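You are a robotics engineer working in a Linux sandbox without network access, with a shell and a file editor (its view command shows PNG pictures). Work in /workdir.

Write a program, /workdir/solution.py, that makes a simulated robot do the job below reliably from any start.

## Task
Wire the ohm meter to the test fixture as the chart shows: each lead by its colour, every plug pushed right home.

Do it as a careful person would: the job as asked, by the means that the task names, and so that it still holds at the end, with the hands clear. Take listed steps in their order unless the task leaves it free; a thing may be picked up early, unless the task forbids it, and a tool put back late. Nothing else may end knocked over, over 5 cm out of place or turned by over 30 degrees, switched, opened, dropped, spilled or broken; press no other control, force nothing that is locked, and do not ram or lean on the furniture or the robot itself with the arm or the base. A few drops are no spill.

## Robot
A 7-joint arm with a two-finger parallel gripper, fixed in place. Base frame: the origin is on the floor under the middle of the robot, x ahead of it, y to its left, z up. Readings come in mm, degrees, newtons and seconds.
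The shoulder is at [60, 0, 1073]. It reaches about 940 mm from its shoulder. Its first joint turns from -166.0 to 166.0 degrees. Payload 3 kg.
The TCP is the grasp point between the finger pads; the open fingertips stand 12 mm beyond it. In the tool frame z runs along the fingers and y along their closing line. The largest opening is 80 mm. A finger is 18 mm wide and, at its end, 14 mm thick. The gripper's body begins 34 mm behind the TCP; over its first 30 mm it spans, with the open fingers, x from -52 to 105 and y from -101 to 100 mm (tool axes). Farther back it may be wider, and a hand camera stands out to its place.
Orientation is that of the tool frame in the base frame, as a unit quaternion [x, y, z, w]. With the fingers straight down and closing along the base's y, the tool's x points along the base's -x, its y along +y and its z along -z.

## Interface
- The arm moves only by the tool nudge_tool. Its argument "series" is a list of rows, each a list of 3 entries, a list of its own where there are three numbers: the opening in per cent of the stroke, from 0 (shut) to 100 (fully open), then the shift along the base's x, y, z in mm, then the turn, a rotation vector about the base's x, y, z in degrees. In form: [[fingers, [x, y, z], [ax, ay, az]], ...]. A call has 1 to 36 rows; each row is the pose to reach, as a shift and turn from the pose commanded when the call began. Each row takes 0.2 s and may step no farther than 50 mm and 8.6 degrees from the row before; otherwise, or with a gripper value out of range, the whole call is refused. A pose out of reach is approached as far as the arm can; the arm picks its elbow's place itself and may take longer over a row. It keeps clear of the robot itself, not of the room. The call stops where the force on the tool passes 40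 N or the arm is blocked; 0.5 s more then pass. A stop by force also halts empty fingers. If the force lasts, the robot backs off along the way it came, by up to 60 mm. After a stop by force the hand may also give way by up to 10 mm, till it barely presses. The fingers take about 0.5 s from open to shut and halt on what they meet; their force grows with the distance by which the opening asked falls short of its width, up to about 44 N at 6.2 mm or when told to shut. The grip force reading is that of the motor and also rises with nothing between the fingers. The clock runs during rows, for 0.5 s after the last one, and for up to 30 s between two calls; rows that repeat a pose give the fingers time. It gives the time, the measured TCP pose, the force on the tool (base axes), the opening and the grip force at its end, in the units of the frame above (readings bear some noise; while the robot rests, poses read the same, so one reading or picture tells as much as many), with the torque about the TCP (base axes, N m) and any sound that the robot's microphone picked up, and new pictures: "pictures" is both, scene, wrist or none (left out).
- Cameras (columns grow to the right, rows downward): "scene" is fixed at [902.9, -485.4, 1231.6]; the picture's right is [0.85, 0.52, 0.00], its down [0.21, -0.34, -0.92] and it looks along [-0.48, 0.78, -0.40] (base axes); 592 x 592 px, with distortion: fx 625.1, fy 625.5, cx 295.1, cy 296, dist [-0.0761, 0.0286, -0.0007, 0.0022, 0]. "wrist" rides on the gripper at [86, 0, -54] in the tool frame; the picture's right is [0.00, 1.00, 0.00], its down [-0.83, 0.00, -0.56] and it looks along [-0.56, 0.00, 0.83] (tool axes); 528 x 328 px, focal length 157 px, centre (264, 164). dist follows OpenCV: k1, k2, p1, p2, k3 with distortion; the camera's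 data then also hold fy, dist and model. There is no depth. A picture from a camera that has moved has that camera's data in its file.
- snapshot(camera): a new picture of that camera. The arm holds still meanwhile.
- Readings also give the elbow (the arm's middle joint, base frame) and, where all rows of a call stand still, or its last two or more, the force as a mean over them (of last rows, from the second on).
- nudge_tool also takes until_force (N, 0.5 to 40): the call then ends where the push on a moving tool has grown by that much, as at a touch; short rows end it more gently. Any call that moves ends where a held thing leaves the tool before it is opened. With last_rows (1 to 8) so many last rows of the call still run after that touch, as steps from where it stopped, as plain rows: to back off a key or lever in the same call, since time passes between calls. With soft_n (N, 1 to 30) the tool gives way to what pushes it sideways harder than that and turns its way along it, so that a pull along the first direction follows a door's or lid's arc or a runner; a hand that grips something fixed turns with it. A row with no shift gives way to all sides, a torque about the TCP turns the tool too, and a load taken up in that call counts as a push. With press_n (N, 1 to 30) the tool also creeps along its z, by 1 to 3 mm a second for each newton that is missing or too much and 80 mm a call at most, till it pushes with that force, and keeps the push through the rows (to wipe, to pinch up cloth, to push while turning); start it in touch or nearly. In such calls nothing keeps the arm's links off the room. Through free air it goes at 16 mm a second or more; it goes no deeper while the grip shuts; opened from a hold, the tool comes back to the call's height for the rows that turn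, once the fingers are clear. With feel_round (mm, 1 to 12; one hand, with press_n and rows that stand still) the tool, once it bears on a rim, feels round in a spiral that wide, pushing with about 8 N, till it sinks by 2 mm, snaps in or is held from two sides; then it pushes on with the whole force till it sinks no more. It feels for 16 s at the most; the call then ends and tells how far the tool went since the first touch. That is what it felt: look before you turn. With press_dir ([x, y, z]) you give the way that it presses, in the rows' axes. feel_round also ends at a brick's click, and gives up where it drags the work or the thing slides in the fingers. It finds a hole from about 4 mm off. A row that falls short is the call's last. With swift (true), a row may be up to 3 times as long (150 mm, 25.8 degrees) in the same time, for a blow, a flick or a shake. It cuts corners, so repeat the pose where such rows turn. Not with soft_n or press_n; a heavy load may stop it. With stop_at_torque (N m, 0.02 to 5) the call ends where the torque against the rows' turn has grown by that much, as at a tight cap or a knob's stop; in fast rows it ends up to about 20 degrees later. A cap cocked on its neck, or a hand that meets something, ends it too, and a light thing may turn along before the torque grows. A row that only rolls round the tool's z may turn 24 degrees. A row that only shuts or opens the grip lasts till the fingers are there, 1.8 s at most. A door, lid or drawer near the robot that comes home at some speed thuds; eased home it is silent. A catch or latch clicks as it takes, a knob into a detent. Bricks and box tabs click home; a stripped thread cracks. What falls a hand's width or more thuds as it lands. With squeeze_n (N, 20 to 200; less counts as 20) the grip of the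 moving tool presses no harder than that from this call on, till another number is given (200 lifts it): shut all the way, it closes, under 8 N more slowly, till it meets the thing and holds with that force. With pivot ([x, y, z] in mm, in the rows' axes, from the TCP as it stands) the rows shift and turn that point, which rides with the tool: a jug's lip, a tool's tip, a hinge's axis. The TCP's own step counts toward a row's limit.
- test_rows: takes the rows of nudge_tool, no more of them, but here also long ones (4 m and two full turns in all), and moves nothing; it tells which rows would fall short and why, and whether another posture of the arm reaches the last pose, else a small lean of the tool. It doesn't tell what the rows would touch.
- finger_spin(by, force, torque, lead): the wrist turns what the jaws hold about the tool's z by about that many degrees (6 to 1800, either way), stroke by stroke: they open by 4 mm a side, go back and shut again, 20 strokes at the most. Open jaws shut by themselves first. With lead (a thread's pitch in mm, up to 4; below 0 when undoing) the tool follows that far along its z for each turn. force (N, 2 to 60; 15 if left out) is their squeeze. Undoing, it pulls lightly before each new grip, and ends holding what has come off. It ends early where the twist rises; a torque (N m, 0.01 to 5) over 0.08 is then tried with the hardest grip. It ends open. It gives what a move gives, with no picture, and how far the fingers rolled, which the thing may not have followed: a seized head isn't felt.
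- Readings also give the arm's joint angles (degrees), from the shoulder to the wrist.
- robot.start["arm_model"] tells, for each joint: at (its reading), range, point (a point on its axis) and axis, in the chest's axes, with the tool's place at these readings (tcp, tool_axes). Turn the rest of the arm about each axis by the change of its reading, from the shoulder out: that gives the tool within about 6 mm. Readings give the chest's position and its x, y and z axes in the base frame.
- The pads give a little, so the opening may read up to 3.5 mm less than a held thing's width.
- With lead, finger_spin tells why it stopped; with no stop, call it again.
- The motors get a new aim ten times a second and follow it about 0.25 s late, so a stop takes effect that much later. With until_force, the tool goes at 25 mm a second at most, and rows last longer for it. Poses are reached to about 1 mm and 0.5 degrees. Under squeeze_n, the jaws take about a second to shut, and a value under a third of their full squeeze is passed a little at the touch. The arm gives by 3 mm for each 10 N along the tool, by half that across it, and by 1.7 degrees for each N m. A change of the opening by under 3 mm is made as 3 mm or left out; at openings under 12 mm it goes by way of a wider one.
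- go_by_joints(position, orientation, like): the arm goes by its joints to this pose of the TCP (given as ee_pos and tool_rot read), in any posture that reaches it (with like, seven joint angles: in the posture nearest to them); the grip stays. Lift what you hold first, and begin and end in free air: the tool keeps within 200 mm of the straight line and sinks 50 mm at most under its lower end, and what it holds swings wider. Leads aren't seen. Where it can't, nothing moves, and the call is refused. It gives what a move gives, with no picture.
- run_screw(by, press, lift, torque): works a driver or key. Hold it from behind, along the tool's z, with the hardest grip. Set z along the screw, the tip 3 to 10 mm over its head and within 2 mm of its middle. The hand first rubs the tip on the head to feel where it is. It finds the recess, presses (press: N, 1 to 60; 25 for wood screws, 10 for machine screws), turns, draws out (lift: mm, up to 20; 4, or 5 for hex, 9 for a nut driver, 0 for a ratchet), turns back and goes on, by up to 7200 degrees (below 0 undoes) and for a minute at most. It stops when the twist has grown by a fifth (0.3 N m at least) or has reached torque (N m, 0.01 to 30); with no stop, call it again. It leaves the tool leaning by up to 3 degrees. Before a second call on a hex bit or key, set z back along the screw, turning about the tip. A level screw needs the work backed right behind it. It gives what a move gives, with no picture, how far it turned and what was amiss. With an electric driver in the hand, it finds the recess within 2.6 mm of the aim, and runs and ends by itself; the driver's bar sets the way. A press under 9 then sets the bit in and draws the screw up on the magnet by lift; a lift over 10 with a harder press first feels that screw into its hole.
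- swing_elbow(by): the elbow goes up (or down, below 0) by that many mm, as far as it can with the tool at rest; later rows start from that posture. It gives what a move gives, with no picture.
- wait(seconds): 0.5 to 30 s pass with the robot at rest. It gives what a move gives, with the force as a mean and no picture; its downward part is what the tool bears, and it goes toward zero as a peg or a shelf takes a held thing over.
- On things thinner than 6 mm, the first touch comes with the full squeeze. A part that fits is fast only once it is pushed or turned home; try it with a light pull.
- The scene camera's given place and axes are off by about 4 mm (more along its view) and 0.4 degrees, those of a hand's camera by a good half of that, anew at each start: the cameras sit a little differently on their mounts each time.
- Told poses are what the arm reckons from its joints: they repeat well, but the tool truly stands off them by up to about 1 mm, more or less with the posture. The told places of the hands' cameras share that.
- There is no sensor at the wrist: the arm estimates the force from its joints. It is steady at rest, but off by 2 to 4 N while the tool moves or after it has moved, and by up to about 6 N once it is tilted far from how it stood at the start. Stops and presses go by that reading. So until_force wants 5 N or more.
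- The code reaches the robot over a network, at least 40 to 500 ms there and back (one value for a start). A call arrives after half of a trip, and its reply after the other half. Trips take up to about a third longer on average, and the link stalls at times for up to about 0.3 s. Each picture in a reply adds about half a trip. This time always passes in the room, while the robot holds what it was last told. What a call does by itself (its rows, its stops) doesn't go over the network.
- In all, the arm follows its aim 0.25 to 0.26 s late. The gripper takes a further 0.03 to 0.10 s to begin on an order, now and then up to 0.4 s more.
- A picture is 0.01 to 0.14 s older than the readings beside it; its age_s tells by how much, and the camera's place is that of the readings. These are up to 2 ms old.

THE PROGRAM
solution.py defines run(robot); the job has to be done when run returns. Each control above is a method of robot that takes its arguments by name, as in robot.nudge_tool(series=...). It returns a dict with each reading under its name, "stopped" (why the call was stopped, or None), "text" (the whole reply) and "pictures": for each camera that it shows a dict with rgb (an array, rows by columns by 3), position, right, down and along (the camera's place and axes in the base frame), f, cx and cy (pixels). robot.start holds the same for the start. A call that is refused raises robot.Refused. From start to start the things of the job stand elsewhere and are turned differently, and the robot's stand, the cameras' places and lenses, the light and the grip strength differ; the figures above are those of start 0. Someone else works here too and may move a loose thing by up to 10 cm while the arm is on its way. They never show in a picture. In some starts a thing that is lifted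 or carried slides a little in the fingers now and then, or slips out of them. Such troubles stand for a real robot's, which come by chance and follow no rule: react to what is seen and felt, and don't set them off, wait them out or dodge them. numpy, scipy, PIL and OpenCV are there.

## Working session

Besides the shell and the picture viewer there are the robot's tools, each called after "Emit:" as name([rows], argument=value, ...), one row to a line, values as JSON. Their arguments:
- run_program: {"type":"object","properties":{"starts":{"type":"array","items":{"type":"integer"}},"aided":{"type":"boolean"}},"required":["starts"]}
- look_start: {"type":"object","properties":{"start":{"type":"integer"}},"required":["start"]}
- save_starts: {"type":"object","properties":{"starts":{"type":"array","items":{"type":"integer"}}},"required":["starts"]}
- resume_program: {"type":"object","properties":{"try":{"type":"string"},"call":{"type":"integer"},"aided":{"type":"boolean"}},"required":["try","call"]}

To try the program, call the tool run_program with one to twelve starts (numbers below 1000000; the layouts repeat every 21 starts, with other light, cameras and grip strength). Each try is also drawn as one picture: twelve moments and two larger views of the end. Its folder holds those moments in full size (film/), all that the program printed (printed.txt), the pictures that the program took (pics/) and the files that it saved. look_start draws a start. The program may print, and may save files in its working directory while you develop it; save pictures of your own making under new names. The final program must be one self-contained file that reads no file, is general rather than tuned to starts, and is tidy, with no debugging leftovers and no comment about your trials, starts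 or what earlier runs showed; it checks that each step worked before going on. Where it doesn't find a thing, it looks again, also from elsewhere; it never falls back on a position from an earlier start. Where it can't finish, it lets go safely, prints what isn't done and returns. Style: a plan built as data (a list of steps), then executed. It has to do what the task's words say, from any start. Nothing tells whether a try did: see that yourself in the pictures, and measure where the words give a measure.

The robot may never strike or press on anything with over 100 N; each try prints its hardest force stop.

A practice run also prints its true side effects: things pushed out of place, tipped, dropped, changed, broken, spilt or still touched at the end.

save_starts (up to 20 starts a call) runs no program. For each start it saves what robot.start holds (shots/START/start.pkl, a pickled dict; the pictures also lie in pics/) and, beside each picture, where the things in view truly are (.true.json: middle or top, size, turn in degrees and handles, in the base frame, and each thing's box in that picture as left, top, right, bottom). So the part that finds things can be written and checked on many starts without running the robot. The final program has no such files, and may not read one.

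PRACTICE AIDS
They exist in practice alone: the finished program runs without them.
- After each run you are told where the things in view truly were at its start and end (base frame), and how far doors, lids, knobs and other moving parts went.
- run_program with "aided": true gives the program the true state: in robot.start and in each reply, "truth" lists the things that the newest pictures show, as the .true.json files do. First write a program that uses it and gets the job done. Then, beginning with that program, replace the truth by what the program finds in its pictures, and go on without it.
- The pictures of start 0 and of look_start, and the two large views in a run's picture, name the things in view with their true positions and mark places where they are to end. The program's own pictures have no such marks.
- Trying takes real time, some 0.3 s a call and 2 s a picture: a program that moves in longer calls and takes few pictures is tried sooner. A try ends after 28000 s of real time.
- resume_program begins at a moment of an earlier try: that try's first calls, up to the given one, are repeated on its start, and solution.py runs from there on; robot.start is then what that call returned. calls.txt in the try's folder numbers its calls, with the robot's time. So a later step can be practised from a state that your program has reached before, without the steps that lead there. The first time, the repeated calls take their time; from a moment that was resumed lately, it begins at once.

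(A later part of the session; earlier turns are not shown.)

```bash
cd /workdir && ls && wc -l src/*.py dev/dbg.py && cat src/a_base.py src/e_arm.py
```

```text
dev
pics
runs
shots
solution.py
src
src_010
src_012
src_013
src_014
start0
view
  169 src/a_base.py
  240 src/b_view.py
  164 src/c_leads.py
  173 src/d_bench.py
   51 src/d_chart.py
  110 src/e_arm.py
  131 src/f_look.py
   55 src/g_grip.py
  257 src/h_pick.py
  344 src/i_job.py
   65 dev/dbg.py
 1759 total
"""Wire the ohm meter to the test fixture as the chart shows.

Plugs lie flat and the sockets face up, so a plug is gripped with the fingers leaning 45 degrees
toward its pin and set in with the fingers leaning 45 degrees the other way.
Lengths are in mm, angles in degrees unless a name says otherwise.
"""
import itertools

import cv2
import numpy as np
from scipy import ndimage, optimize
from scipy.spatial.transform import Rotation

UP = np.array([0.0, 0.0, 1.0])
COLOURS = ("red", "yellow", "blue", "black", "green")

# The instruments: a row of five sockets near the front of each box's top.
PITCH, DISC_RADIUS = 40.0, 11.5
BOX_HALF_LENGTH, BOX_FRONT, BOX_BACK, BOX_HEIGHT = 110.0, 32.0, 108.0, 55.0

# A plug, along its axis from the middle of the barrel toward the pin.
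BARREL_RADIUS, BARREL_HALF, PIN_LENGTH, RELIEF_LENGTH, CORD_RADIUS = 6.0, 15.0, 18.0, 10.0, 2.0

# The hand, in tool axes.
CAMERA_AT, CAMERA_TILT = np.array([86.0, 0.0, -54.0]), 34.1
FINGER_END, FINGER_HALF_WIDTH, FINGER_THICKNESS, STROKE = 12.0, 9.0, 14.0, 80.0
GIVE = 0.25  # mm for each newton on the tool
SHOULDER, SHOULDER_HEIGHT, WRIST_RADIUS = np.array([60.0, 0.0, 0.0]), 333.0, 75.0

# The grip's lean, the opening of idle fingers, the height to look at a plug from and to come over a socket at.
LEAN, FINGERS_AJAR, HOVER, STAGE = 40.0, 24.0, 65.0, 80.0

# A lead: from the held plug to the other one's tip, the height at which it hangs free, the table that it is laid along.
LEAD_LENGTH, HANG, LANE = 530.0, 650.0, 300.0


class Trouble(Exception):
    """A step did not work out."""


class Upset(Trouble):
    """The instruments or the plugs in them may no longer be as they were seen."""


class Buried(Trouble):
    """A lead does not lie so that one of its plugs can be taken."""


# ---------------------------------------------------------------- geometry

def unit(v):
    v = np.asarray(v, float)
    return v / np.linalg.norm(v)


def towards(heading):
    a = np.radians(heading)
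    return np.stack([np.cos(a), np.sin(a), np.zeros_like(a)], -1)


def heading_of(v):
    return float(np.degrees(np.arctan2(v[1], v[0])))


def wrap(angle):
    return (angle + 180.0) % 360.0 - 180.0


def at_height(p, z):
    return np.array([p[0], p[1], z], float)


def turn(axis, angle):
    return Rotation.from_rotvec(np.radians(angle) * np.asarray(axis, float)).as_matrix()


def tool_axes(heading, lean):
    """The fingers lean from straight down toward heading; the camera is on the opposite side."""
    h, a = towards(heading), np.radians(lean)
    z = h * np.sin(a) - UP * np.cos(a)
    x = -h * np.cos(a) - UP * np.sin(a)
    return np.column_stack([x, np.cross(z, x), z])


def camera_pose(place, heading, pitch):
    """The tool pose that puts the hand camera at place, tipped from straight down toward heading."""
    axes = tool_axes(heading, pitch - CAMERA_TILT)
    return np.asarray(place, float) - axes @ CAMERA_AT, axes


def corners(xs, ys, zs):
    return np.array(list(itertools.product(xs, ys, zs)), float)


class Kinematics:
    """The arm's joints, from the model that the robot tells. Joint angles are in radians here."""

    def __init__(self, start):
        model, chest = start["arm_model"], np.array(start["chest position"], float)
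        self.zero, self.limits = np.radians(model["at"]), np.radians(model["range"])
        self.points = np.array(model["point"], float) + chest
        self.axes = np.array([unit(a) for a in model["axis"]])
        self.tcp = np.array(model["tcp"], float) + chest
        self.tool = Rotation.from_matrix(np.array(model["tool_axes"]).T).as_matrix()
        self.skew = np.array([np.cross(np.eye(3), a) for a in self.axes])
        self.skew2 = self.skew @ self.skew

    def forward(self, q):
        """TCPs, tool axes, joint points and joint axes of a stack of postures."""
        rot, shift = np.tile(np.eye(3), (len(q), 1, 1)), np.zeros((len(q), 3))
        points, axes = np.empty((len(q), 7, 3)), np.empty((len(q), 7, 3))
        sin, vers = np.sin(q - self.zero), 1 - np.cos(q - self.zero)
        for j in range(7):
            points[:, j], axes[:, j] = rot @ self.points[j] + shift, rot @ self.axes[j]
            rot = rot @ (np.eye(3) + sin[:, j, None, None] * self.skew[j] + vers[:, j, None, None] * self.skew2[j])
            shift = points[:, j] - rot @ self.points[j]
        return rot @ self.tcp + shift, rot @ self.tool, points, axes

    def margins(self, q):
        return np.minimum(q - self.limits[:, 0], self.limits[:, 1] - q)

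    def solve(self, place, tool, seeds, rounds=40):
        """Postures near the seeds that reach the pose, eased off the joint limits, and their misses."""
        q = np.array(seeds, float)
        for i in range(rounds + 1):
            tcp, rot, points, axes = self.forward(q)
            error = np.hstack([(place - tcp) / 300, Rotation.from_matrix(tool @ rot.transpose(0, 2, 1)).as_rotvec()])
            if i == rounds:
                return q, 300 * np.linalg.norm(error, axis=1)
            jac_t = np.concatenate([np.cross(axes, tcp[:, None] - points) / 300, axes], 2)
            jac = jac_t.transpose(0, 2, 1)
            inverse = jac_t @ np.linalg.inv(jac @ jac_t + 1e-3 * np.eye(6))
            step = (inverse @ error[..., None])[..., 0]
            if i < rounds - 5:
                ease = np.sign(self.limits.mean(1) - q) * np.clip(0.65 - self.margins(q), 0, None) * 0.4
                step += ease - (inverse @ (jac @ ease[..., None]))[..., 0]
            step *= np.minimum(1, 0.4 / np.maximum(abs(step).max(1, keepdims=True), 1e-9))
            q = np.clip(q + step, self.limits[:, 0], self.limits[:, 1])

    def postures(self, place, tool, near, floor):
        """Comfortable postures for a pose as (cost, joints), the best first."""
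        azimuth = heading_of(place - SHOULDER)
        seeds = [near] + [np.radians([azimuth - 0.8 * swing, 45, swing, 115, roll, 40, spin])
                          for swing, roll in ((0, 0), (0, 70), (0, -70), (55, -130), (-55, 130), (45, 0), (-45, 0))
                          for spin in (-170, -50, 70)]
        q, miss = self.solve(place, tool, seeds)
        points = self.forward(q)[2]
        margin = np.degrees(self.margins(q).min(1))
        good = ((miss < 1) & (margin > 7) & (abs(q[:, 2]) < 1.7)
                & (points[:, 3, 2] > floor + 280) & (points[:, 4, 2] > floor + 130))
        cost = 0.12 * np.degrees(np.linalg.norm(q - near, axis=1)) + 2.0 * np.clip(22 - margin, 0, None)
        found = []
        for i in np.argsort(cost):
            if good[i] and all(abs(q[i] - other).max() > 0.5 for _, other in found):
                found.append((cost[i], q[i]))
        return found

    def follow(self, q, places):
        """Bends the postures q, by the shoulder and elbow alone, till their TCPs are at places."""
        q = q.copy()
        for _ in range(12):
            tcp, _, points, axes = self.forward(q)
            jac_t = np.cross(axes, tcp[:, None] - points)[:, :4] / 300
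            gain = jac_t @ np.linalg.inv(jac_t.transpose(0, 2, 1) @ jac_t + 3e-3 * np.eye(3))
            q[:, :4] += np.clip((gain @ ((places - tcp) / 300)[..., None])[..., 0], -0.2, 0.2)
            q = np.clip(q, self.limits[:, 0] + 0.05, self.limits[:, 1] - 0.05)
        return q


# ---------------------------------------------------------------- the arm

class Arm:
    """Moves in absolute poses, and keeps the newest readings."""

    def __init__(self, robot):
        self.robot, self.reply = robot, robot.start
        self.kinematics = Kinematics(robot.start)
        self.opening, self.mount, self.heard = STROKE, np.zeros(6), ""

    @property
    def place(self):
        return np.array(self.reply["ee_pos"], float)

    @property
    def tool(self):
        return Rotation.from_quat(self.reply["tool_rot"]).as_matrix()

    @property
    def joints(self):
        return np.radians(self.reply["joint angles"])

    @property
    def force(self):
        return np.array(self.reply["contact_force"], float)

    @property
    def width(self):
        return self.reply["width"]

    def receive(self, reply):
        self.reply = reply
        self.heard += reply.get("heard") or ""
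        return reply["stopped"]

    def count(self, sound):
        """How often a sound was heard since this was last asked."""
        times, self.heard = self.heard.count(sound), self.heard.replace(sound, "")
        return times

    def nudge(self, poses, **options):
        place, tool, grip = self.place, self.tool, 100.0 * self.opening / STROKE
        rows = [[grip, (p - place).tolist(), Rotation.from_matrix(r @ tool.T).as_rotvec(degrees=True).tolist()]
                for p, r in poses]
        return self.receive(self.robot.nudge_tool(series=rows, **options))

    def stay(self, rows=1, **options):
        return self.nudge([(self.place, self.tool)] * rows, **options)

    def set_fingers(self, opening):
        if opening != self.opening:
            self.opening = opening
            self.stay(2)

    def line(self, place, tool=None, step=25.0, **options):
        """Goes straight to a pose, step mm a row. Gives why it was stopped, or None."""
        start, first = self.place, self.tool
        twist = Rotation.from_matrix((first if tool is None else tool) @ first.T).as_rotvec()
        count = int(max(np.linalg.norm(place - start) / step, np.degrees(np.linalg.norm(twist)) / 6)) + 1
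        poses = [(start + (place - start) * s, Rotation.from_rotvec(twist * s).as_matrix() @ first)
                 for s in np.arange(1, count + 1) / count]
        for i in range(0, count, 34):
            stopped = self.nudge(poses[i:i + 34], **options)
            if stopped:
                return stopped
        return None

    def relax(self):
        """Takes back the aim by as much as the arm has given way."""
        self.nudge([(self.place + GIVE * self.force * s, self.tool) for s in (0.5, 1.0)])

    def route(self, goal, place, gap):
        """Postures from here to goal whose TCP goes straight to place, or in an arch if it must."""
        start, shift = self.joints, place - self.place
        legs = int(max(np.degrees(abs(goal - start).max()) / 32, np.linalg.norm(shift) / 110)) + 1
        for arch in (0, 40, 90, 160):
            s = np.linspace(0, 1, 4 * max(legs, 3 if arch else 1) + 1)
            line = self.place + np.outer(s, shift) + np.outer(arch * abs(np.sin(np.pi * s)) ** 0.7, UP)
            stops = self.kinematics.follow((start + np.outer(s, goal - start))[::4], line[::4])
            stops[0], stops[-1] = start, goal
            gaps = gap(np.column_stack([np.interp(s, s[::4], joint) for joint in stops.T]))
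            if gaps.min() >= min(20, gaps[0] - 2, gaps[-1] - 2):
                return stops[1:]
        return None

    def travel(self, place, tool, goals, gap):
        """Goes by the joints to the first of the postures goals that has a free route. False if none has."""
        for goal in goals:
            stops = self.route(goal, place, gap)
            if stops is None:
                note("no route")  # dbg
                continue
            places, tools = self.kinematics.forward(stops)[:2]
            places[-1], tools[-1] = place, tool
            try:
                for p, r, q in zip(places, tools, stops):
                    if self.receive(self.robot.go_by_joints(position=p.tolist(), like=np.degrees(q).tolist(),
                                                            orientation=Rotation.from_matrix(r).as_quat().tolist())):
                        raise Upset("the arm was stopped on its way: " + self.reply["stopped"])
            except self.robot.Refused as why:
                note("refused", why)  # dbg
                continue
            return True
        return False

    def look(self):
        self.stay(pictures="wrist")
        return View(self.reply, self.mount)
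```

```bash
cd /workdir && cat src/h_pick.py
```

```text
# ---------------------------------------------------------------- taking leads off the table

class Picker(Scout):
    def __init__(self, robot):
        super().__init__(robot)
        self.landing, self.failed = None, []
        self.held, self.least_width, self.rest = None, 0.0, None

    def open_sockets(self, colour):
        return [socket for socket in self.wiring[colour] if socket not in self.bench.seated]

    # ---- finding plugs

    def untried(self, plug, lean, within):
        return all(grip.lean != lean or np.linalg.norm(plug.middle - grip.plug.middle) > within for grip in self.failed)

    def plugs_in(self, colour, views, lean=LEAN):
        """(plug, view) for the lying plugs of a colour, each from the view that is nearest to it."""
        found = sorted(((plug, view) for view in views if view for plug in self.bench.find_plugs(colour, view)),
                       key=lambda f: np.linalg.norm(f[0].middle - f[1].place))
        kept = []
        for plug, view in found:
            if self.untried(plug, lean, 11) and all(np.linalg.norm(plug.middle - other.middle) > 11 for other, _ in kept):
                kept.append((plug, view))
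        return sorted(kept, key=lambda f: f[0].misfit)[:len(self.open_sockets(colour))]

    def search(self, colour):
        """Looks where the lead's free end was laid, then along the whole table."""
        if self.landing is not None and self.landing.colour == colour:
            found = self.plugs_in(colour, [self.table_view(self.bench.right_of(self.landing.middle))])
            if found and len(self.open_sockets(colour)) == 1:
                return found
        return self.plugs_in(colour, self.scan())

    # ---- taking hold

    def best_grip(self, plug, view, kinds, near=None):
        """The grip of these kinds with most room for the hand and the fingers, or None."""
        grips = []
        for kind in kinds:
            grip = Grip(plug, self.bench.level, *kind)
            room = self.bench.clearance(grip.hand()).min()
            if room > (5 if grip.lean else 1.5):
                grip.clutter = self.bench.clutter(view, grip.footprint())
                grip.cost = (0.25 * abs(wrap(2 * grip.skew)) + 0.05 * grip.roll ** 2 + 2.5 * max(0, 8 - room)
                             + 0.4 * grip.clutter + (6 if near and near.kind != grip.kind else 0))
                if grip.clutter < (120 if not grip.lean else 35 if near else 70):
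                    grips.append(grip)
        reachable = []
        for grip in sorted(grips, key=lambda g: g.cost)[:8]:
            for cost, joints in self.postures(grip.place, grip.tool)[:3]:
                if self.gaps(joints[None], wrist_only=True)[0] > 5:
                    grip.posture, grip.cost = joints, grip.cost + 0.3 * cost
                    reachable.append(grip)
                    break
            if len(reachable) == 3:
                break
        return min(reachable, key=lambda g: g.cost, default=None)

    def look_down_on(self, grip):
        self.arm.set_fingers(max(grip.opening, FINGERS_AJAR))
        if not self.go(grip.place + HOVER * UP, grip.tool, near=grip.posture):
            raise Trouble(f"there is no way to the {grip.plug.colour} lead")
        return self.bench.prepare(self.arm.look())

    def hover(self, grip, kinds):
        """Brings the fingers over a plug and looks at it from there. Gives the grip as it then seems best."""
        colour = grip.plug.colour
        for may_change in (True, True, False):
            old, view = grip, self.look_down_on(grip)
            plugs = self.bench.find_plugs(colour, view, old.plug.middle, 110)
            if not plugs:
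                raise Trouble(f"the {colour} plug is not where it was")
            plug = min(plugs, key=lambda p: np.linalg.norm(p.middle - old.plug.middle))
            note("close", uv(self, plug), plug.misfit, "moved", np.linalg.norm(plug.middle - old.plug.middle))  # dbg
            grip = self.best_grip(plug, view, kinds if may_change else [old.kind], old)
            if grip is None:
                raise Trouble(f"there is no room to take the {colour} plug")
            turned = Rotation.from_matrix(grip.tool @ old.tool.T).magnitude()
            if np.linalg.norm(grip.place - old.place) < 25 and turned < 0.4:
                return grip
        raise Trouble(f"the {colour} plug keeps moving")

    def pinch(self, grip, widths):
        """Comes down till the fingertips touch the table, shuts them on a thing of these widths and lifts it."""
        arm, colour = self.arm, grip.plug.colour
        arm.opening = grip.opening
        if arm.line(grip.place + 45 * UP, grip.tool) or arm.line(grip.place + 15 * UP, grip.tool, step=10):
            raise Trouble(f"the way down to the {colour} lead is blocked")
        touched = arm.line(grip.place - 5 * UP, grip.tool, step=1.6, until_force=6)
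        note("take", grip.kind, "clutter", grip.clutter, "high", arm.place[2] - grip.place[2])  # dbg
        if not touched or arm.place[2] - grip.place[2] > (2.8 if grip.lean else 8):
            raise Trouble(f"the fingers did not come down round the {colour} lead")
        arm.line(arm.place + 0.7 * UP)
        rise = (grip.opening - 15) / 2 * np.sin(np.radians(abs(grip.roll)))
        if rise > 0.5:  # rolled fingers rise off the table as they shut
            arm.set_fingers(15)
            arm.line(arm.place - rise * UP)
        arm.set_fingers(0)
        note("width", arm.width)  # dbg
        if not widths[0] < arm.width < widths[1]:
            arm.set_fingers(grip.opening)
            raise Trouble(f"the fingers did not get the {colour} lead squarely")
        self.hold(grip.hold(arm.place, arm.tool, self.bench.level), 0.7 * widths[0])
        self.rest = grip
        arm.line(arm.place + HOVER * UP, step=15, pictures="wrist" if grip.lean else "none")
        self.check_hold()

    def hold(self, plug, least_width=6.5):
        self.held, self.least_width = plug, least_width
        self.carried = np.zeros((0, 3)) if plug is None else np.array([plug.tip])

    def check_hold(self):
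        if self.arm.width < self.least_width:
            colour = self.held.colour
            self.hold(None)
            raise Upset(f"the {colour} lead slipped out of the fingers")

    def look_at_hold(self):
        """Sees from the newest picture how far the plug has slid in a leaning grip."""
        self.check_hold()
        view, usual = View(self.arm.reply, self.arm.mount), usual_hold(self.held.colour)
        slide = barrel_end(view, usual.moved(view.tool, view.tcp))
        note("slide", slide, in_hand(self))  # dbg
        if slide is None or slide > 11:
            raise Trouble(f"the {usual.colour} plug sits badly in the fingers")
        self.hold(usual.moved(np.eye(3), slide * usual.axis))
        return slide

    def take_plug(self, found, kinds):
        """Takes the easiest of the plugs found. False where none has room for these kinds of grip."""
        grips = list(filter(None, (self.best_grip(plug, view, kinds) for plug, view in found)))
        note("found", [(uv(self, p), round(p.misfit, 2)) for p, _ in found], [(g.kind, round(g.cost)) for g in grips])  # dbg
        if grips:
            self.failed.append(min(grips, key=lambda grip: grip.cost))
            grip = self.hover(self.failed[-1], kinds)
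            self.pinch(grip, (9.3, 11.8) if grip.lean else (7, 22))
        return bool(grips)

    def cord_grip(self, stretches, dislike):
        """The best grip on the few stretches of cord that are disliked least, or None."""
        stretches = sorted((s for s in stretches if self.untried(s[0], 0, 30)), key=lambda s: dislike(s[0]))
        grips = filter(None, (self.best_grip(stretch, view, CORD_GRIPS) for stretch, view in stretches[:24]))
        return min(grips, key=lambda grip: grip.cost + 0.3 * dislike(grip.plug), default=None)

    def take_cord(self, colour):
        """Takes a lead by its cord, near a plug if it can."""
        bench, seen = self.bench, [(view, *self.bench.find_cords(colour, view)) for view in self.views]
        lumps = np.vstack([s[2] for s in seen] + [bench.middle + 1000 * UP])

        def dislike(stretch):
            return abs(np.linalg.norm(lumps - stretch.middle, axis=1).min() - 70) + 3 * max(0, 70 - bench.from_boxes(stretch.middle))

        first = self.cord_grip([(stretch, view) for view, stretches, _ in seen for stretch in stretches], dislike)
        if first is None:
            raise Trouble(f"the {colour} lead can't be taken anywhere")
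        view = self.look_down_on(first)
        close = [(s, view) for s in bench.find_cords(colour, view)[0] if np.linalg.norm(s.middle - first.plug.middle) < 40]
        grip = self.cord_grip(close, lambda stretch: np.linalg.norm(stretch.middle - first.plug.middle))
        self.failed.append(grip or first)
        note("cord", uv(self, first.plug), grip and grip.kind)  # dbg
        if not (grip and self.go(grip.place + HOVER * UP, grip.tool, near=grip.posture)):
            raise Trouble(f"there is no room to take the {colour} cord")
        self.pinch(grip, (1, 9))

    def let_go(self):
        self.arm.set_fingers(FINGERS_AJAR)
        self.hold(None)
        self.arm.line(self.arm.place + HOVER * UP, step=15)

    def lay_down(self):
        """Lays what the hand holds on its resting place."""
        arm, place, tool = self.arm, self.rest.place, self.rest.tool
        if not (self.rest.posture is not None and self.go(place + HOVER * UP, tool, near=self.rest.posture)
                or self.go(place + HOVER * UP, tool)):
            raise Trouble(f"there is no way to lay the {self.held.colour} lead down")
        arm.line(place + 30 * UP, tool, step=15)
        arm.line(place + 1.5 * UP, tool, step=3, until_force=8)

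    # ---- laying a lead out

    def hanging(self, place, height):
        """A tool pose at height over a place that is easy for the arm and lets a held lead hang free."""
        out = at_height(place - SHOULDER, 0)
        lean = np.clip(0.1 * (np.linalg.norm(out) - 400) + 0.045 * (height - 300), -20, 60)
        return at_height(place, self.bench.level + height), tool_axes(heading_of(out), lean)

    def hoist(self, pull):
        """Lifts the held lead straight up till it hangs free, pulling with about so many newtons at the most."""
        arm, foot = self.arm, within_easy_reach(self.arm.place)
        easy = np.radians([heading_of(foot - SHOULDER), 20, 0, 110, 0, 40, 0])
        if not self.go(*self.hanging(foot, 270), near=easy):
            raise Trouble(f"there is no way to lift the {self.held.colour} lead")
        stopped = arm.line(*self.hanging(foot, HANG), step=12, until_force=pull)
        self.check_hold()
        if stopped:
            note("snag", arm.place[2] - self.bench.level, stopped[:60])  # dbg
            arm.line(*self.hanging(foot, 270))
            raise Trouble(f"the {self.held.colour} lead is caught")

    def landings(self, colour, sockets):
        """(cost, plug, socket) for ways in which a lead's free plug could lie, within reach of one of the sockets."""
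        bench, options = self.bench, []
        free_of = bench.distance_to_leads(self.views, [c for c in COLOURS if c != colour])
        middles = np.array([bench.spot(right, front, BARREL_RADIUS) for right in range(-400, 401, 20) for front in range(110, 271, 16)])
        for heading in bench.heading + np.array([60, 75, 90, 105, 120, -60, -75, -90, -105, -120]):
            axis = towards(heading)
            ends, hand = middles - LANE * axis, Grip(Plug(colour, np.zeros(3), axis), -BARREL_RADIUS, LEAN).hand()[::2]
            near_leads = np.clip(60 - free_of(middles[:, None] + np.outer(np.arange(-60, 46, 15), axis)), 0, None)
            cost = (0.03 * (near_leads ** 2).mean(1) + 0.15 * abs(wrap(2 * (heading - bench.heading - 90)))
                    + 1.2 * np.clip(45 - bench.clearance(middles[:, None] + hand).min(1), 0, None)
                    + 1.5 * np.clip(75 - bench.inside_edge(middles + 30 * axis), 0, None)
                    + 1.5 * np.clip(40 - bench.inside_edge(ends), 0, None)
                    + 1.5 * np.clip((75 if sockets else 115) - bench.from_boxes(ends), 0, None)
                    + 0.008 * np.linalg.norm(middles - self.arm.place, axis=1)
                    + sum(np.linalg.norm(p - within_easy_reach(p), axis=1) for p in (middles, ends)))
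            for socket in sockets or [None]:
                total = cost
                if socket:
                    way = at_height(bench.socket(socket), middles[0, 2]) - middles
                    total = cost + 2 * np.clip(np.linalg.norm(way, axis=1) - 360, 0, None) + 0.15 * np.clip(260 + way @ axis, 0, None)
                options += [(total[i], Plug(colour, middles[i], axis), socket) for i in np.argsort(total)[:3]]
        return sorted(options, key=lambda option: option[0])

    def lay_out(self, sockets, pull):
        """Lifts a lead clear of all others by the end in the hand, and lays its other end on open table.

        Gives the one of the sockets that the held end then reaches best.
        """
        arm, bench, colour = self.arm, self.bench, self.held.colour
        for cost, plug, socket in self.landings(colour, sockets):
            grip = Grip(plug, bench.level, LEAN)
            if any(self.gaps(joints[None], wrist_only=True)[0] > 5 for _, joints in self.postures(grip.place, grip.tool)[:2]):
                break
        note("landing", uv(self, plug), socket, cost)  # dbg
        self.hoist(pull)
        self.failed, self.landing, start = [], plug, plug.middle + 55 * plug.axis
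        self.rest = Grip(Plug(colour, plug.middle - LANE * plug.axis, -plug.axis), bench.level, LEAN if sockets else 0)
        arc = np.radians(np.arange(0, 43, 2.0))
        ahead = np.concatenate([LEAD_LENGTH * np.sin(arc), np.full(7, LEAD_LENGTH * np.sin(arc[-1]))])
        heights = np.concatenate([LEAD_LENGTH * np.cos(arc), np.linspace(370, 250, 7)])
        stopped = (arm.line(*self.hanging(start, HANG), step=14) or arm.stay(8)
                   or arm.line(*self.hanging(start, LEAD_LENGTH), step=12)
                   or arm.nudge([self.hanging(start - a * plug.axis, h) for a, h in zip(ahead, heights)]))
        self.check_hold()
        if stopped:
            raise Upset(f"the {colour} lead could not be laid out: {stopped}")
        return socket


def within_easy_reach(places):
    """The nearest places over which the hand can rise and sink without a change of posture."""
    out = (places - SHOULDER) * [1, 1, 0]
    reach = np.linalg.norm(out, axis=-1, keepdims=True)
    return places + out * (np.clip(reach, 330, 740) / reach - 1)
```

```bash
cd /workdir && cat src/i_job.py dev/dbg.py
```

```text
# ---------------------------------------------------------------- plugging in

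# The pin's way (right, back) round a socket, just over the top, that pushes cords off it.
SWEEP = [(0, -4), (0, 12), (0, 25), (8, 18), (10, 0), (8, -18), (0, -28), (-8, -18), (-10, 0), (-8, 18), (0, 25), (0, 0)]
PULLS = (8, 13, 20)  # newtons with which a caught lead is lifted, try after try
ARCHES = (400, 330, 280)  # heights to which a cord is lifted over a row of plugs, try after try
HOME = 1.35  # a plug that looks higher than this over its seat is not home, unless it was heard to snap in


class Job(Picker):
    def __init__(self, robot):
        super().__init__(robot)
        self.checked, self.snapped, self.in_doubt = {}, set(), False

    def pose_over(self, socket, swing, height, held=None):
        """The tool pose that holds the plug upright with its tip at height over a socket."""
        held = held or self.held
        lean = np.degrees(np.arctan2(held.axis[0], held.axis[2]))
        tool = tool_axes(self.bench.boxes[socket[0]].heading + 90 + swing, lean)
        return self.bench.socket(socket) + height * UP - tool @ held.tip, tool

    def winding(self, goal, place, anchor):
        """How far the hand would swing across the cord, which runs to anchor, on its way to a posture."""
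        s = np.linspace(0, 1, 30)[:, None]
        places = self.arm.place + s * (place - self.arm.place)
        tools = self.arm.kinematics.forward(self.arm.joints + s * (goal - self.arm.joints))[1]
        side, cord = np.cross(tools[:, :, 1], UP), anchor - places
        angle = np.arctan2(side[:, 1], side[:, 0]) - np.arctan2(cord[:, 1], cord[:, 0])
        angle = np.degrees(np.unwrap(np.concatenate([[0], angle])))
        return max(0.0, abs(angle).max() - 160)

    def approaches(self, socket, held, anchor=None):
        """(swing, posture) for the ways in which the hand can stand at a socket, the best first."""
        options = []
        for swing in (0, 6, -6, 12, -12, 18, -18, 24, -24, 36, -36):
            seat, tool = self.pose_over(socket, swing, -PIN_LENGTH, held)
            room = self.bench.clearance(seat + HAND @ tool.T).min()
            for cost, joints in self.postures(seat, tool)[:3] if room > 0.5 and len(options) < 7 else ():
                wound = 0 if anchor is None else self.winding(joints, seat, anchor)
                options.append((cost + 0.6 * abs(swing) + 0.3 * wound + 4 * max(0, 6 - room), swing, joints))
        return [option[1:] for option in sorted(options, key=lambda option: option[0])]

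    def lay_cord(self, first, second, joints, top):
        """Lifts the cord that runs to the socket first over the row, and lowers it behind the sockets.

        Where the cord is caught and begins to pull, the hand backs off and leaves it at that.
        """
        arm, start, end = self.arm, self.bench.socket(first), self.bench.socket(second)
        way = np.array([start + share * (end - start) + behind * towards(self.bench.heading) + height * UP
                        for share, behind, height in ((0.3, -70, 150), (0.25, -50, top), (0.15, 70, top - 10),
                                                      (0.55, 70, 0.65 * top), (1.0, 60, 160))])
        goals = arm.kinematics.follow(np.tile(joints, (len(way), 1)), way)
        places, tools = arm.kinematics.forward(goals)[:2]
        if not arm.travel(places[0], tools[0], goals[:1], self.gaps):
            return
        for place, tool in zip(places[1:], tools[1:]):
            back = unit(arm.place - place)
            stopped = arm.line(place, tool, step=10, until_force=7)
            note("lay", not stopped, *([stopped[:60], np.linalg.norm(arm.place - place), arm.force] if stopped else []))  # dbg
            self.check_hold()
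            if stopped:
                arm.line(arm.place + 30 * back, step=10)
                break

    def carry_to(self, socket, anchor, first=None, top=0):
        """Brings the held plug over a socket; first is where the lead's other end is plugged in. Gives the hand's swing."""
        for swing, joints in self.approaches(socket, self.held, anchor):
            note("carry", socket, swing, "wound", self.winding(joints, self.bench.socket(socket), anchor))  # dbg
            if first:
                self.lay_cord(first, socket, joints, top)
            if self.go(*self.pose_over(socket, swing, STAGE), near=joints):
                return swing
        raise Trouble(f"there is no way to the {socket[0]}'s socket")

    def sweep(self, socket, swing):
        arm, axes = self.arm, self.bench.boxes[socket[0]].axes
        place, tool = self.pose_over(socket, swing, 0)
        path = [place + axes @ [*p, 1.5] for p in SWEEP]
        stopped = (arm.line(path[0], tool, step=4, until_force=7)
                   or arm.nudge([(p, tool) for p in path[1:]], until_force=7))
        note("sweep", bool(stopped), (arm.place - place) @ axes)  # dbg
        arm.line(at_height(arm.place, place[2] + 8), step=4)
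        arm.line(place + 8 * UP, tool, step=8)

    def enter(self, socket, swing):
        """Brings the pin into the socket's mouth. Gives how far the hand then is off, or None where something lies there.

        A plug that is askew in the fingers has its pin ahead of its place or behind it, so these are tried, too.
        """
        arm, (place, tool) = self.arm, self.pose_over(socket, swing, 0)
        ahead = unit(at_height(tool[:, 2], 0))
        for aside in (0, 5.5, -5.5):
            aim = place + aside * ahead
            if arm.line(aim + 6 * UP, tool, step=6, until_force=8):
                return None
            arm.line(aim - 10 * UP, tool, step=1.5, until_force=7)
            first = place[2] - arm.place[2]  # dbg
            if place[2] - arm.place[2] < -2.5:
                note("enter high", first)  # dbg
                return None
            if place[2] - arm.place[2] < 6:
                arm.stay(3, press_n=12, press_dir=[0, 0, -1], feel_round=4)
            note("enter", first, (arm.place - place) @ self.bench.boxes[socket[0]].axes, (arm.reply["stopped"] or "")[17:30])  # dbg
            self.check_hold()
            off = arm.place - place
            if off[2] < -5.8 and abs(off @ tool[:, 1]) < 4:
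                return abs(off @ ahead)
            arm.line(at_height(arm.place, place[2] + 6), step=4)
        raise Upset(f"the {self.held.colour} plug's pin did not find the socket")

    def regrip(self, socket, swing):
        """Leaves the plug to stand in the socket's mouth, and takes it anew as it should sit in the fingers."""
        arm, usual = self.arm, usual_hold(self.held.colour)
        arm.stay(4, press_n=12, press_dir=[0, 0, -1])
        arm.set_fingers(17)
        arm.line(*self.pose_over(socket, swing, -7.5, usual), step=2)
        arm.set_fingers(0)
        note("regrip", arm.width)  # dbg
        self.hold(usual)
        self.check_hold()

    def push(self, socket, swing):
        """Pushes the plug down. Gives whether it snapped in."""
        arm, seat = self.arm, self.pose_over(socket, swing, -PIN_LENGTH)[0]
        arm.line(at_height(arm.place, seat[2] - 11), step=1.2, until_force=24)
        note("push", arm.place[2] - seat[2], arm.force[2], "SNAP" if "snap" in arm.heard else "no snap")  # dbg
        arm.relax()
        return arm.count("snap") > 0

    def release(self, socket):
        """Lets go of a plug that has snapped in, and backs away from it."""
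        arm = self.arm
        self.bench.seated[socket] = self.held.colour
        self.snapped.add(socket)
        arm.set_fingers(21)
        self.hold(None)
        arm.line(arm.place - 60 * arm.tool[:, 2], step=10)
        arm.line(arm.place + 70 * UP, step=15)

    def pull_out(self, socket, swing):
        arm, (place, tool) = self.arm, self.pose_over(socket, swing, 0)
        arm.line(at_height(arm.place, place[2] + 5), step=3)
        self.check_hold()
        self.bench.seated.pop(socket, None)
        self.in_doubt |= arm.count("pop") > 1
        arm.line(at_height(arm.place, place[2] + 45), step=12, pictures="wrist")

    def set_in(self, socket, swing):
        """Plugs the held plug in from above its socket; where a cord gets under it, sweeps and tries again."""
        self.arm.line(*self.pose_over(socket, swing, 40), step=15, pictures="wrist")
        for attempt in range(3):
            slide = self.look_at_hold()
            self.arm.count("snap")
            if attempt:
                self.sweep(socket, swing)
            off = self.enter(socket, swing)
            if off is not None:
                if attempt or off > 1.8 or not -4 < slide < 4:
                    self.regrip(socket, swing)
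                if self.push(socket, swing):
                    return self.release(socket)
            self.pull_out(socket, swing)
        raise Trouble(f"the {self.held.colour} plug did not go home in the {socket[0]}")

    def unplug(self, socket, height=0.0):
        """Goes to a plug that stands at height over its seat, takes it and pulls it out. Gives the hand's swing."""
        arm, held = self.arm, usual_hold(self.bench.seated[socket])
        for swing, joints in self.approaches(socket, held):
            place, tool = self.pose_over(socket, swing, height - PIN_LENGTH, held)
            if self.go(place - 60 * tool[:, 2] + 70 * UP, tool, near=joints):
                arm.opening = 21
                if any(arm.line(place - back * tool[:, 2], tool, step=8, until_force=12) for back in (60, 0)):
                    raise Trouble(f"the way to the {held.colour} plug in the {socket[0]} is blocked")
                arm.set_fingers(0)
                self.hold(held)
                self.check_hold()
                self.rest = Grip(Plug(held.colour, self.bench.spot(0, 160, BARREL_RADIUS), -self.bench.inward),
                                 self.bench.level, LEAN)
                self.pull_out(socket, swing)
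                return swing
        raise Trouble(f"there is no way to the {held.colour} plug in the {socket[0]}")

    def plug_first_end(self, colour, pull):
        socket = self.lay_out(self.wiring[colour], pull)
        self.set_in(socket, self.carry_to(socket, self.landing.middle))

    def connect(self, colour, effort):
        """Takes a plug of a lead off the table and puts it into one of its sockets."""
        free = self.open_sockets(colour)
        if not self.take_plug(self.search(colour), LEANING_GRIPS):
            raise Buried(f"no {colour} plug lies so that it can be taken")
        self.look_at_hold()
        if len(free) == 2:
            self.plug_first_end(colour, PULLS[effort % 3])
        else:
            first = next(socket for socket in self.wiring[colour] if socket not in free)
            self.set_in(free[0], self.carry_to(free[0], self.bench.socket(first), first, ARCHES[effort % 3]))
        self.failed = []

    def free_lead(self, colour, effort):
        """Takes a lead wherever it can be taken, also by an end that is plugged in, and lays it out anew."""
        plugged = [socket for socket in self.wiring[colour] if socket in self.bench.seated]
        if plugged:
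            self.unplug(plugged[0])
            self.arm.line(self.arm.place + 90 * UP, step=15)
            self.plug_first_end(colour, PULLS[effort % 3])
        else:
            if not self.take_plug(self.plugs_in(colour, self.views, 0), UPRIGHT_GRIPS):
                self.take_cord(colour)
            self.lay_out([], PULLS[effort % 3])
            self.lay_down()
            self.let_go()

    def recover(self, trouble):
        """Backs off and ends with an empty hand; what it held is laid on the table."""
        note("TROUBLE", trouble)  # dbg
        arm = self.arm
        self.in_doubt |= isinstance(trouble, Upset)
        if self.held is not None and arm.width > self.least_width:
            arm.line(arm.place + 25 * UP, step=4)
            arm.line(arm.place + HOVER * UP, step=15)
            try:
                self.lay_down()
            except Trouble as other:
                print(other)
        self.let_go()

    def take_stock(self):
        """After a mishap, or the sound of a plug coming out, looks anew at the instruments and the plugs in them."""
        if self.arm.count("pop"):
            self.snapped, self.in_doubt = set(), True
        if self.in_doubt:
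            self.checked, self.in_doubt = {}, False
            for name in self.bench.boxes:
                self.measure_again(name)
                self.look_along(name)

    def look_along(self, name):
        """Sees from the front which plugs stand in an instrument. Gives their heights over their seats."""
        box, heights = self.bench.boxes[name], {}
        wanted = {socket: colour for colour in COLOURS for socket in self.wiring[colour] if socket[0] == name}
        for right in (0, 60, -60):
            place, tool = camera_pose(box.middle + box.axes @ [right, -150, 20], box.heading + 90, 84)
            if not self.go(place + 80 * UP, tool):
                continue
            self.arm.line(place, tool, step=15, pictures="wrist")
            view = self.bench.prepare(View(self.arm.reply, self.arm.mount))
            for socket, colour in wanted.items():
                height = standing_height(view, self.bench.socket(socket), colour)
                note("H", socket[0][0] + str(socket[1]), height, true_height(self, socket))  # dbg
                if height is not None:
                    heights[socket] = 0.0 if socket in self.snapped else min(height, heights.get(socket, height))
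            self.arm.line(place + 80 * UP, tool, step=15)
            if all(heights.get(socket, np.inf) <= HOME for socket in wanted if socket in self.bench.seated):
                break
        for socket, colour in wanted.items():
            self.bench.seated.pop(socket, None)
            if socket in heights:
                self.bench.seated[socket] = colour
        return heights

    # ---- the steps of the plan

    def wire(self, colour, may_wait=False):
        """Plugs in both ends of a lead. One that lies buried may wait till the others are off the table."""
        self.failed, buried, failures = [], False, 0
        for _ in range(12):
            try:
                self.take_stock()
                if not self.open_sockets(colour):
                    return
                note("==", colour, SPY.calls); save_state(self)  # dbg
                self.checked = {}
                (self.free_lead if buried else self.connect)(colour, failures // 2)
                buried = False
            except Trouble as trouble:
                failures += 1
                buried = isinstance(trouble, Buried)
                if not buried:
                    self.recover(trouble)
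                elif may_wait and len(self.open_sockets(colour)) == 2:
                    return

    def wire_if_free(self, colour):
        self.wire(colour, may_wait=True)

    def check(self, name):
        self.take_stock()
        if name not in self.checked:
            note("== check", name); save_state(self)  # dbg
            self.checked[name] = self.look_along(name)

    def mend(self, name):
        """Brings home the plugs that the check found standing too high in an instrument."""
        for socket, height in list(self.checked.get(name, {}).items()):
            if height > HOME:
                self.checked = {}
                self.set_in(socket, self.unplug(socket, height))

    def plan(self):
        """The leads that lie farthest from the instruments come first: that makes room for the others.

        The later rounds do nothing unless a lead had to wait or a check found fault.
        """
        def room(colour):
            return max([self.bench.from_boxes(plug.middle) for plug, _ in self.plugs_in(colour, self.views)], default=0)

        leads, boxes = sorted(COLOURS, key=room, reverse=True), list(self.bench.boxes)
        later_round = ([(self.wire, colour) for colour in leads]
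                       + [(action, name) for name in boxes for action in (self.check, self.mend)])
        return [(self.wire_if_free, colour) for colour in leads] + 3 * later_round + [(self.check, name) for name in boxes]

    def withdraw(self):
        """Takes the empty hand up and away from the instruments."""
        if self.held is not None:
            self.recover("the work was broken off")
        if not (self.bench and self.look_at(self.bench.spot(0, 20, 50), 280, self.bench.heading, (35, 45, 25))):
            self.arm.line(self.arm.place + HOVER * UP, step=15)

    def not_done(self):
        if not self.wiring:
            return ["no lead is wired"]
        return [f"the {colour} plug is not home in the {socket[0]}" for colour in COLOURS for socket in self.wiring[colour]
                if self.checked.get(socket[0], {}).get(socket, np.inf) > HOME]


def run(robot):
    job = Job(robot)
    try:
        job.survey()
        job.read_wiring()
        for action, subject in job.plan():
            try:
                action(subject)
            except Trouble as trouble:
                job.recover(trouble)
    except (Trouble, robot.Refused) as trouble:
        print("Stopped:", trouble)
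    try:
        job.withdraw()
    except (Trouble, robot.Refused) as trouble:
        print("The hand could not be taken away:", trouble)
    left = job.not_done()
    print("Not done: " + "; ".join(left) if left else "All ten plugs are home.")

import pickle, time
_lines, _log = [], []
def note(*a):
    _lines.append(' '.join((np.array2string(np.asarray(x), precision=1, suppress_small=True, separator=',') if isinstance(x, np.ndarray) else ('%.2f' % x if isinstance(x, float) else str(x))) for x in a))
def in_hand(job):
    arm = job.arm
    guess = usual_hold(job.held.colour).moved(arm.tool, arm.place)
    T = [t for t in arm.reply.get('truth', []) if t['name'] == job.held.colour + ' plug']
    if not T: return ''
    t = min(T, key=lambda t: np.linalg.norm(np.array(t['centre']) - guess.middle))
    e = np.array(t['centre']) + UP - guess.middle - 4 * guess.axis
    own = np.degrees(np.arccos(min(1, abs(guess.axis[2]))))
    return 'T(ax%.0f tilt%.0f)' % (e @ guess.axis, min(t['tilt'], 180 - t['tilt']) - own)
def true_height(job, socket):
    p = job.bench.socket(socket)
    T = [t for t in job.arm.reply.get('truth', []) if 'plug' in t['name'] and np.linalg.norm((np.array(t['centre']) - p)[:2]) < 9]
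    return 'T%.0f' % (T[0]['centre'][2] - 806.2) if T else 'T?'
def on_table(job, plug):
    T = [t for t in job.arm.reply.get('truth', []) if t['name'] == plug.colour + ' plug']
    if not T: return ''
    t = min(T, key=lambda t: np.linalg.norm(np.array(t['centre']) - plug.middle))
    return 'T(ax%.0f)' % ((np.array(t['centre']) - plug.middle) @ plug.axis - 4)
def save_state(job):
    b = job.bench
    _states[SPY.calls] = dict(boxes={n: (x.middle.copy(), x.heading) for n, x in b.boxes.items()}, seated=dict(b.seated), grey=b.grey, edge=b.edge, inward=b.inward,
        mount=job.arm.mount, opening=job.arm.opening, wiring=job.wiring, snapped=set(job.snapped))
def restore(job, st):
    b = job.bench = Bench({n: Box(*x) for n, x in st['boxes'].items()})
    b.seated, b.grey, b.edge, b.inward = dict(st['seated']), st['grey'], st['edge'], st['inward']
    job.arm.mount, job.arm.opening, job.wiring = st['mount'], st['opening'], st['wiring']
    job.snapped = set(st.get('snapped', st['seated']))
_states = {}
def uv(job, p):
    b = job.bench
    return 'u%.0f d%.0f e%.0f h%.0f' % ((p.middle - b.middle) @ towards(b.heading - 90), b.from_boxes(p.middle), b.inside_edge(p.middle), wrap(p.heading - b.heading))
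class Spy:
    def __init__(self, robot):
        self._r, self.calls, self.start, self.Refused = robot, 0, robot.start, robot.Refused
        self.last = robot.start
    def __getattr__(self, name):
        f = getattr(self._r, name)
        def g(**k):
            r = f(**k); self.calls += 1; self.last = r
            if r.get('pictures'):
                _log.append({**r, 'call': self.calls, 'pictures': {c: {a: b for a, b in p.items() if a != 'rgb'} for c, p in r['pictures'].items()}})
                _lines.append('#%d' % len(_log))
            if (r.get('stopped') and 'as much as was asked' not in r['stopped'] and 'it sank and bears' not in r['stopped']) or (r.get('heard') and r['heard'] != 'snap'):
                note('   [%d t=%.0f]' % (self.calls, r['time']), name, (r.get('stopped') or '')[:110], r.get('heard') or '', np.array(r['contact_force']))
            return r
        return g
_run = run
def run(robot):
    global SPY
    SPY = Spy(robot)
    try:
        (resume if robot.start['time'] > 0 else _run)(SPY)
    except Exception:
        import traceback
        note(traceback.format_exc()); print(traceback.format_exc()[-200:])
    finally:
        note('end: calls', SPY.calls, 'time', SPY.last['time'], 'cpu', time.process_time())
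        import re; open('dbg.txt', 'w').write(re.sub(r'\n(#\d+)', r' \1', '\n'.join(_lines)) + '\n')
        pickle.dump(_states, open('states.pkl', 'wb'))
        pickle.dump([robot.start] + _log, open('log.pkl', 'wb'))
```

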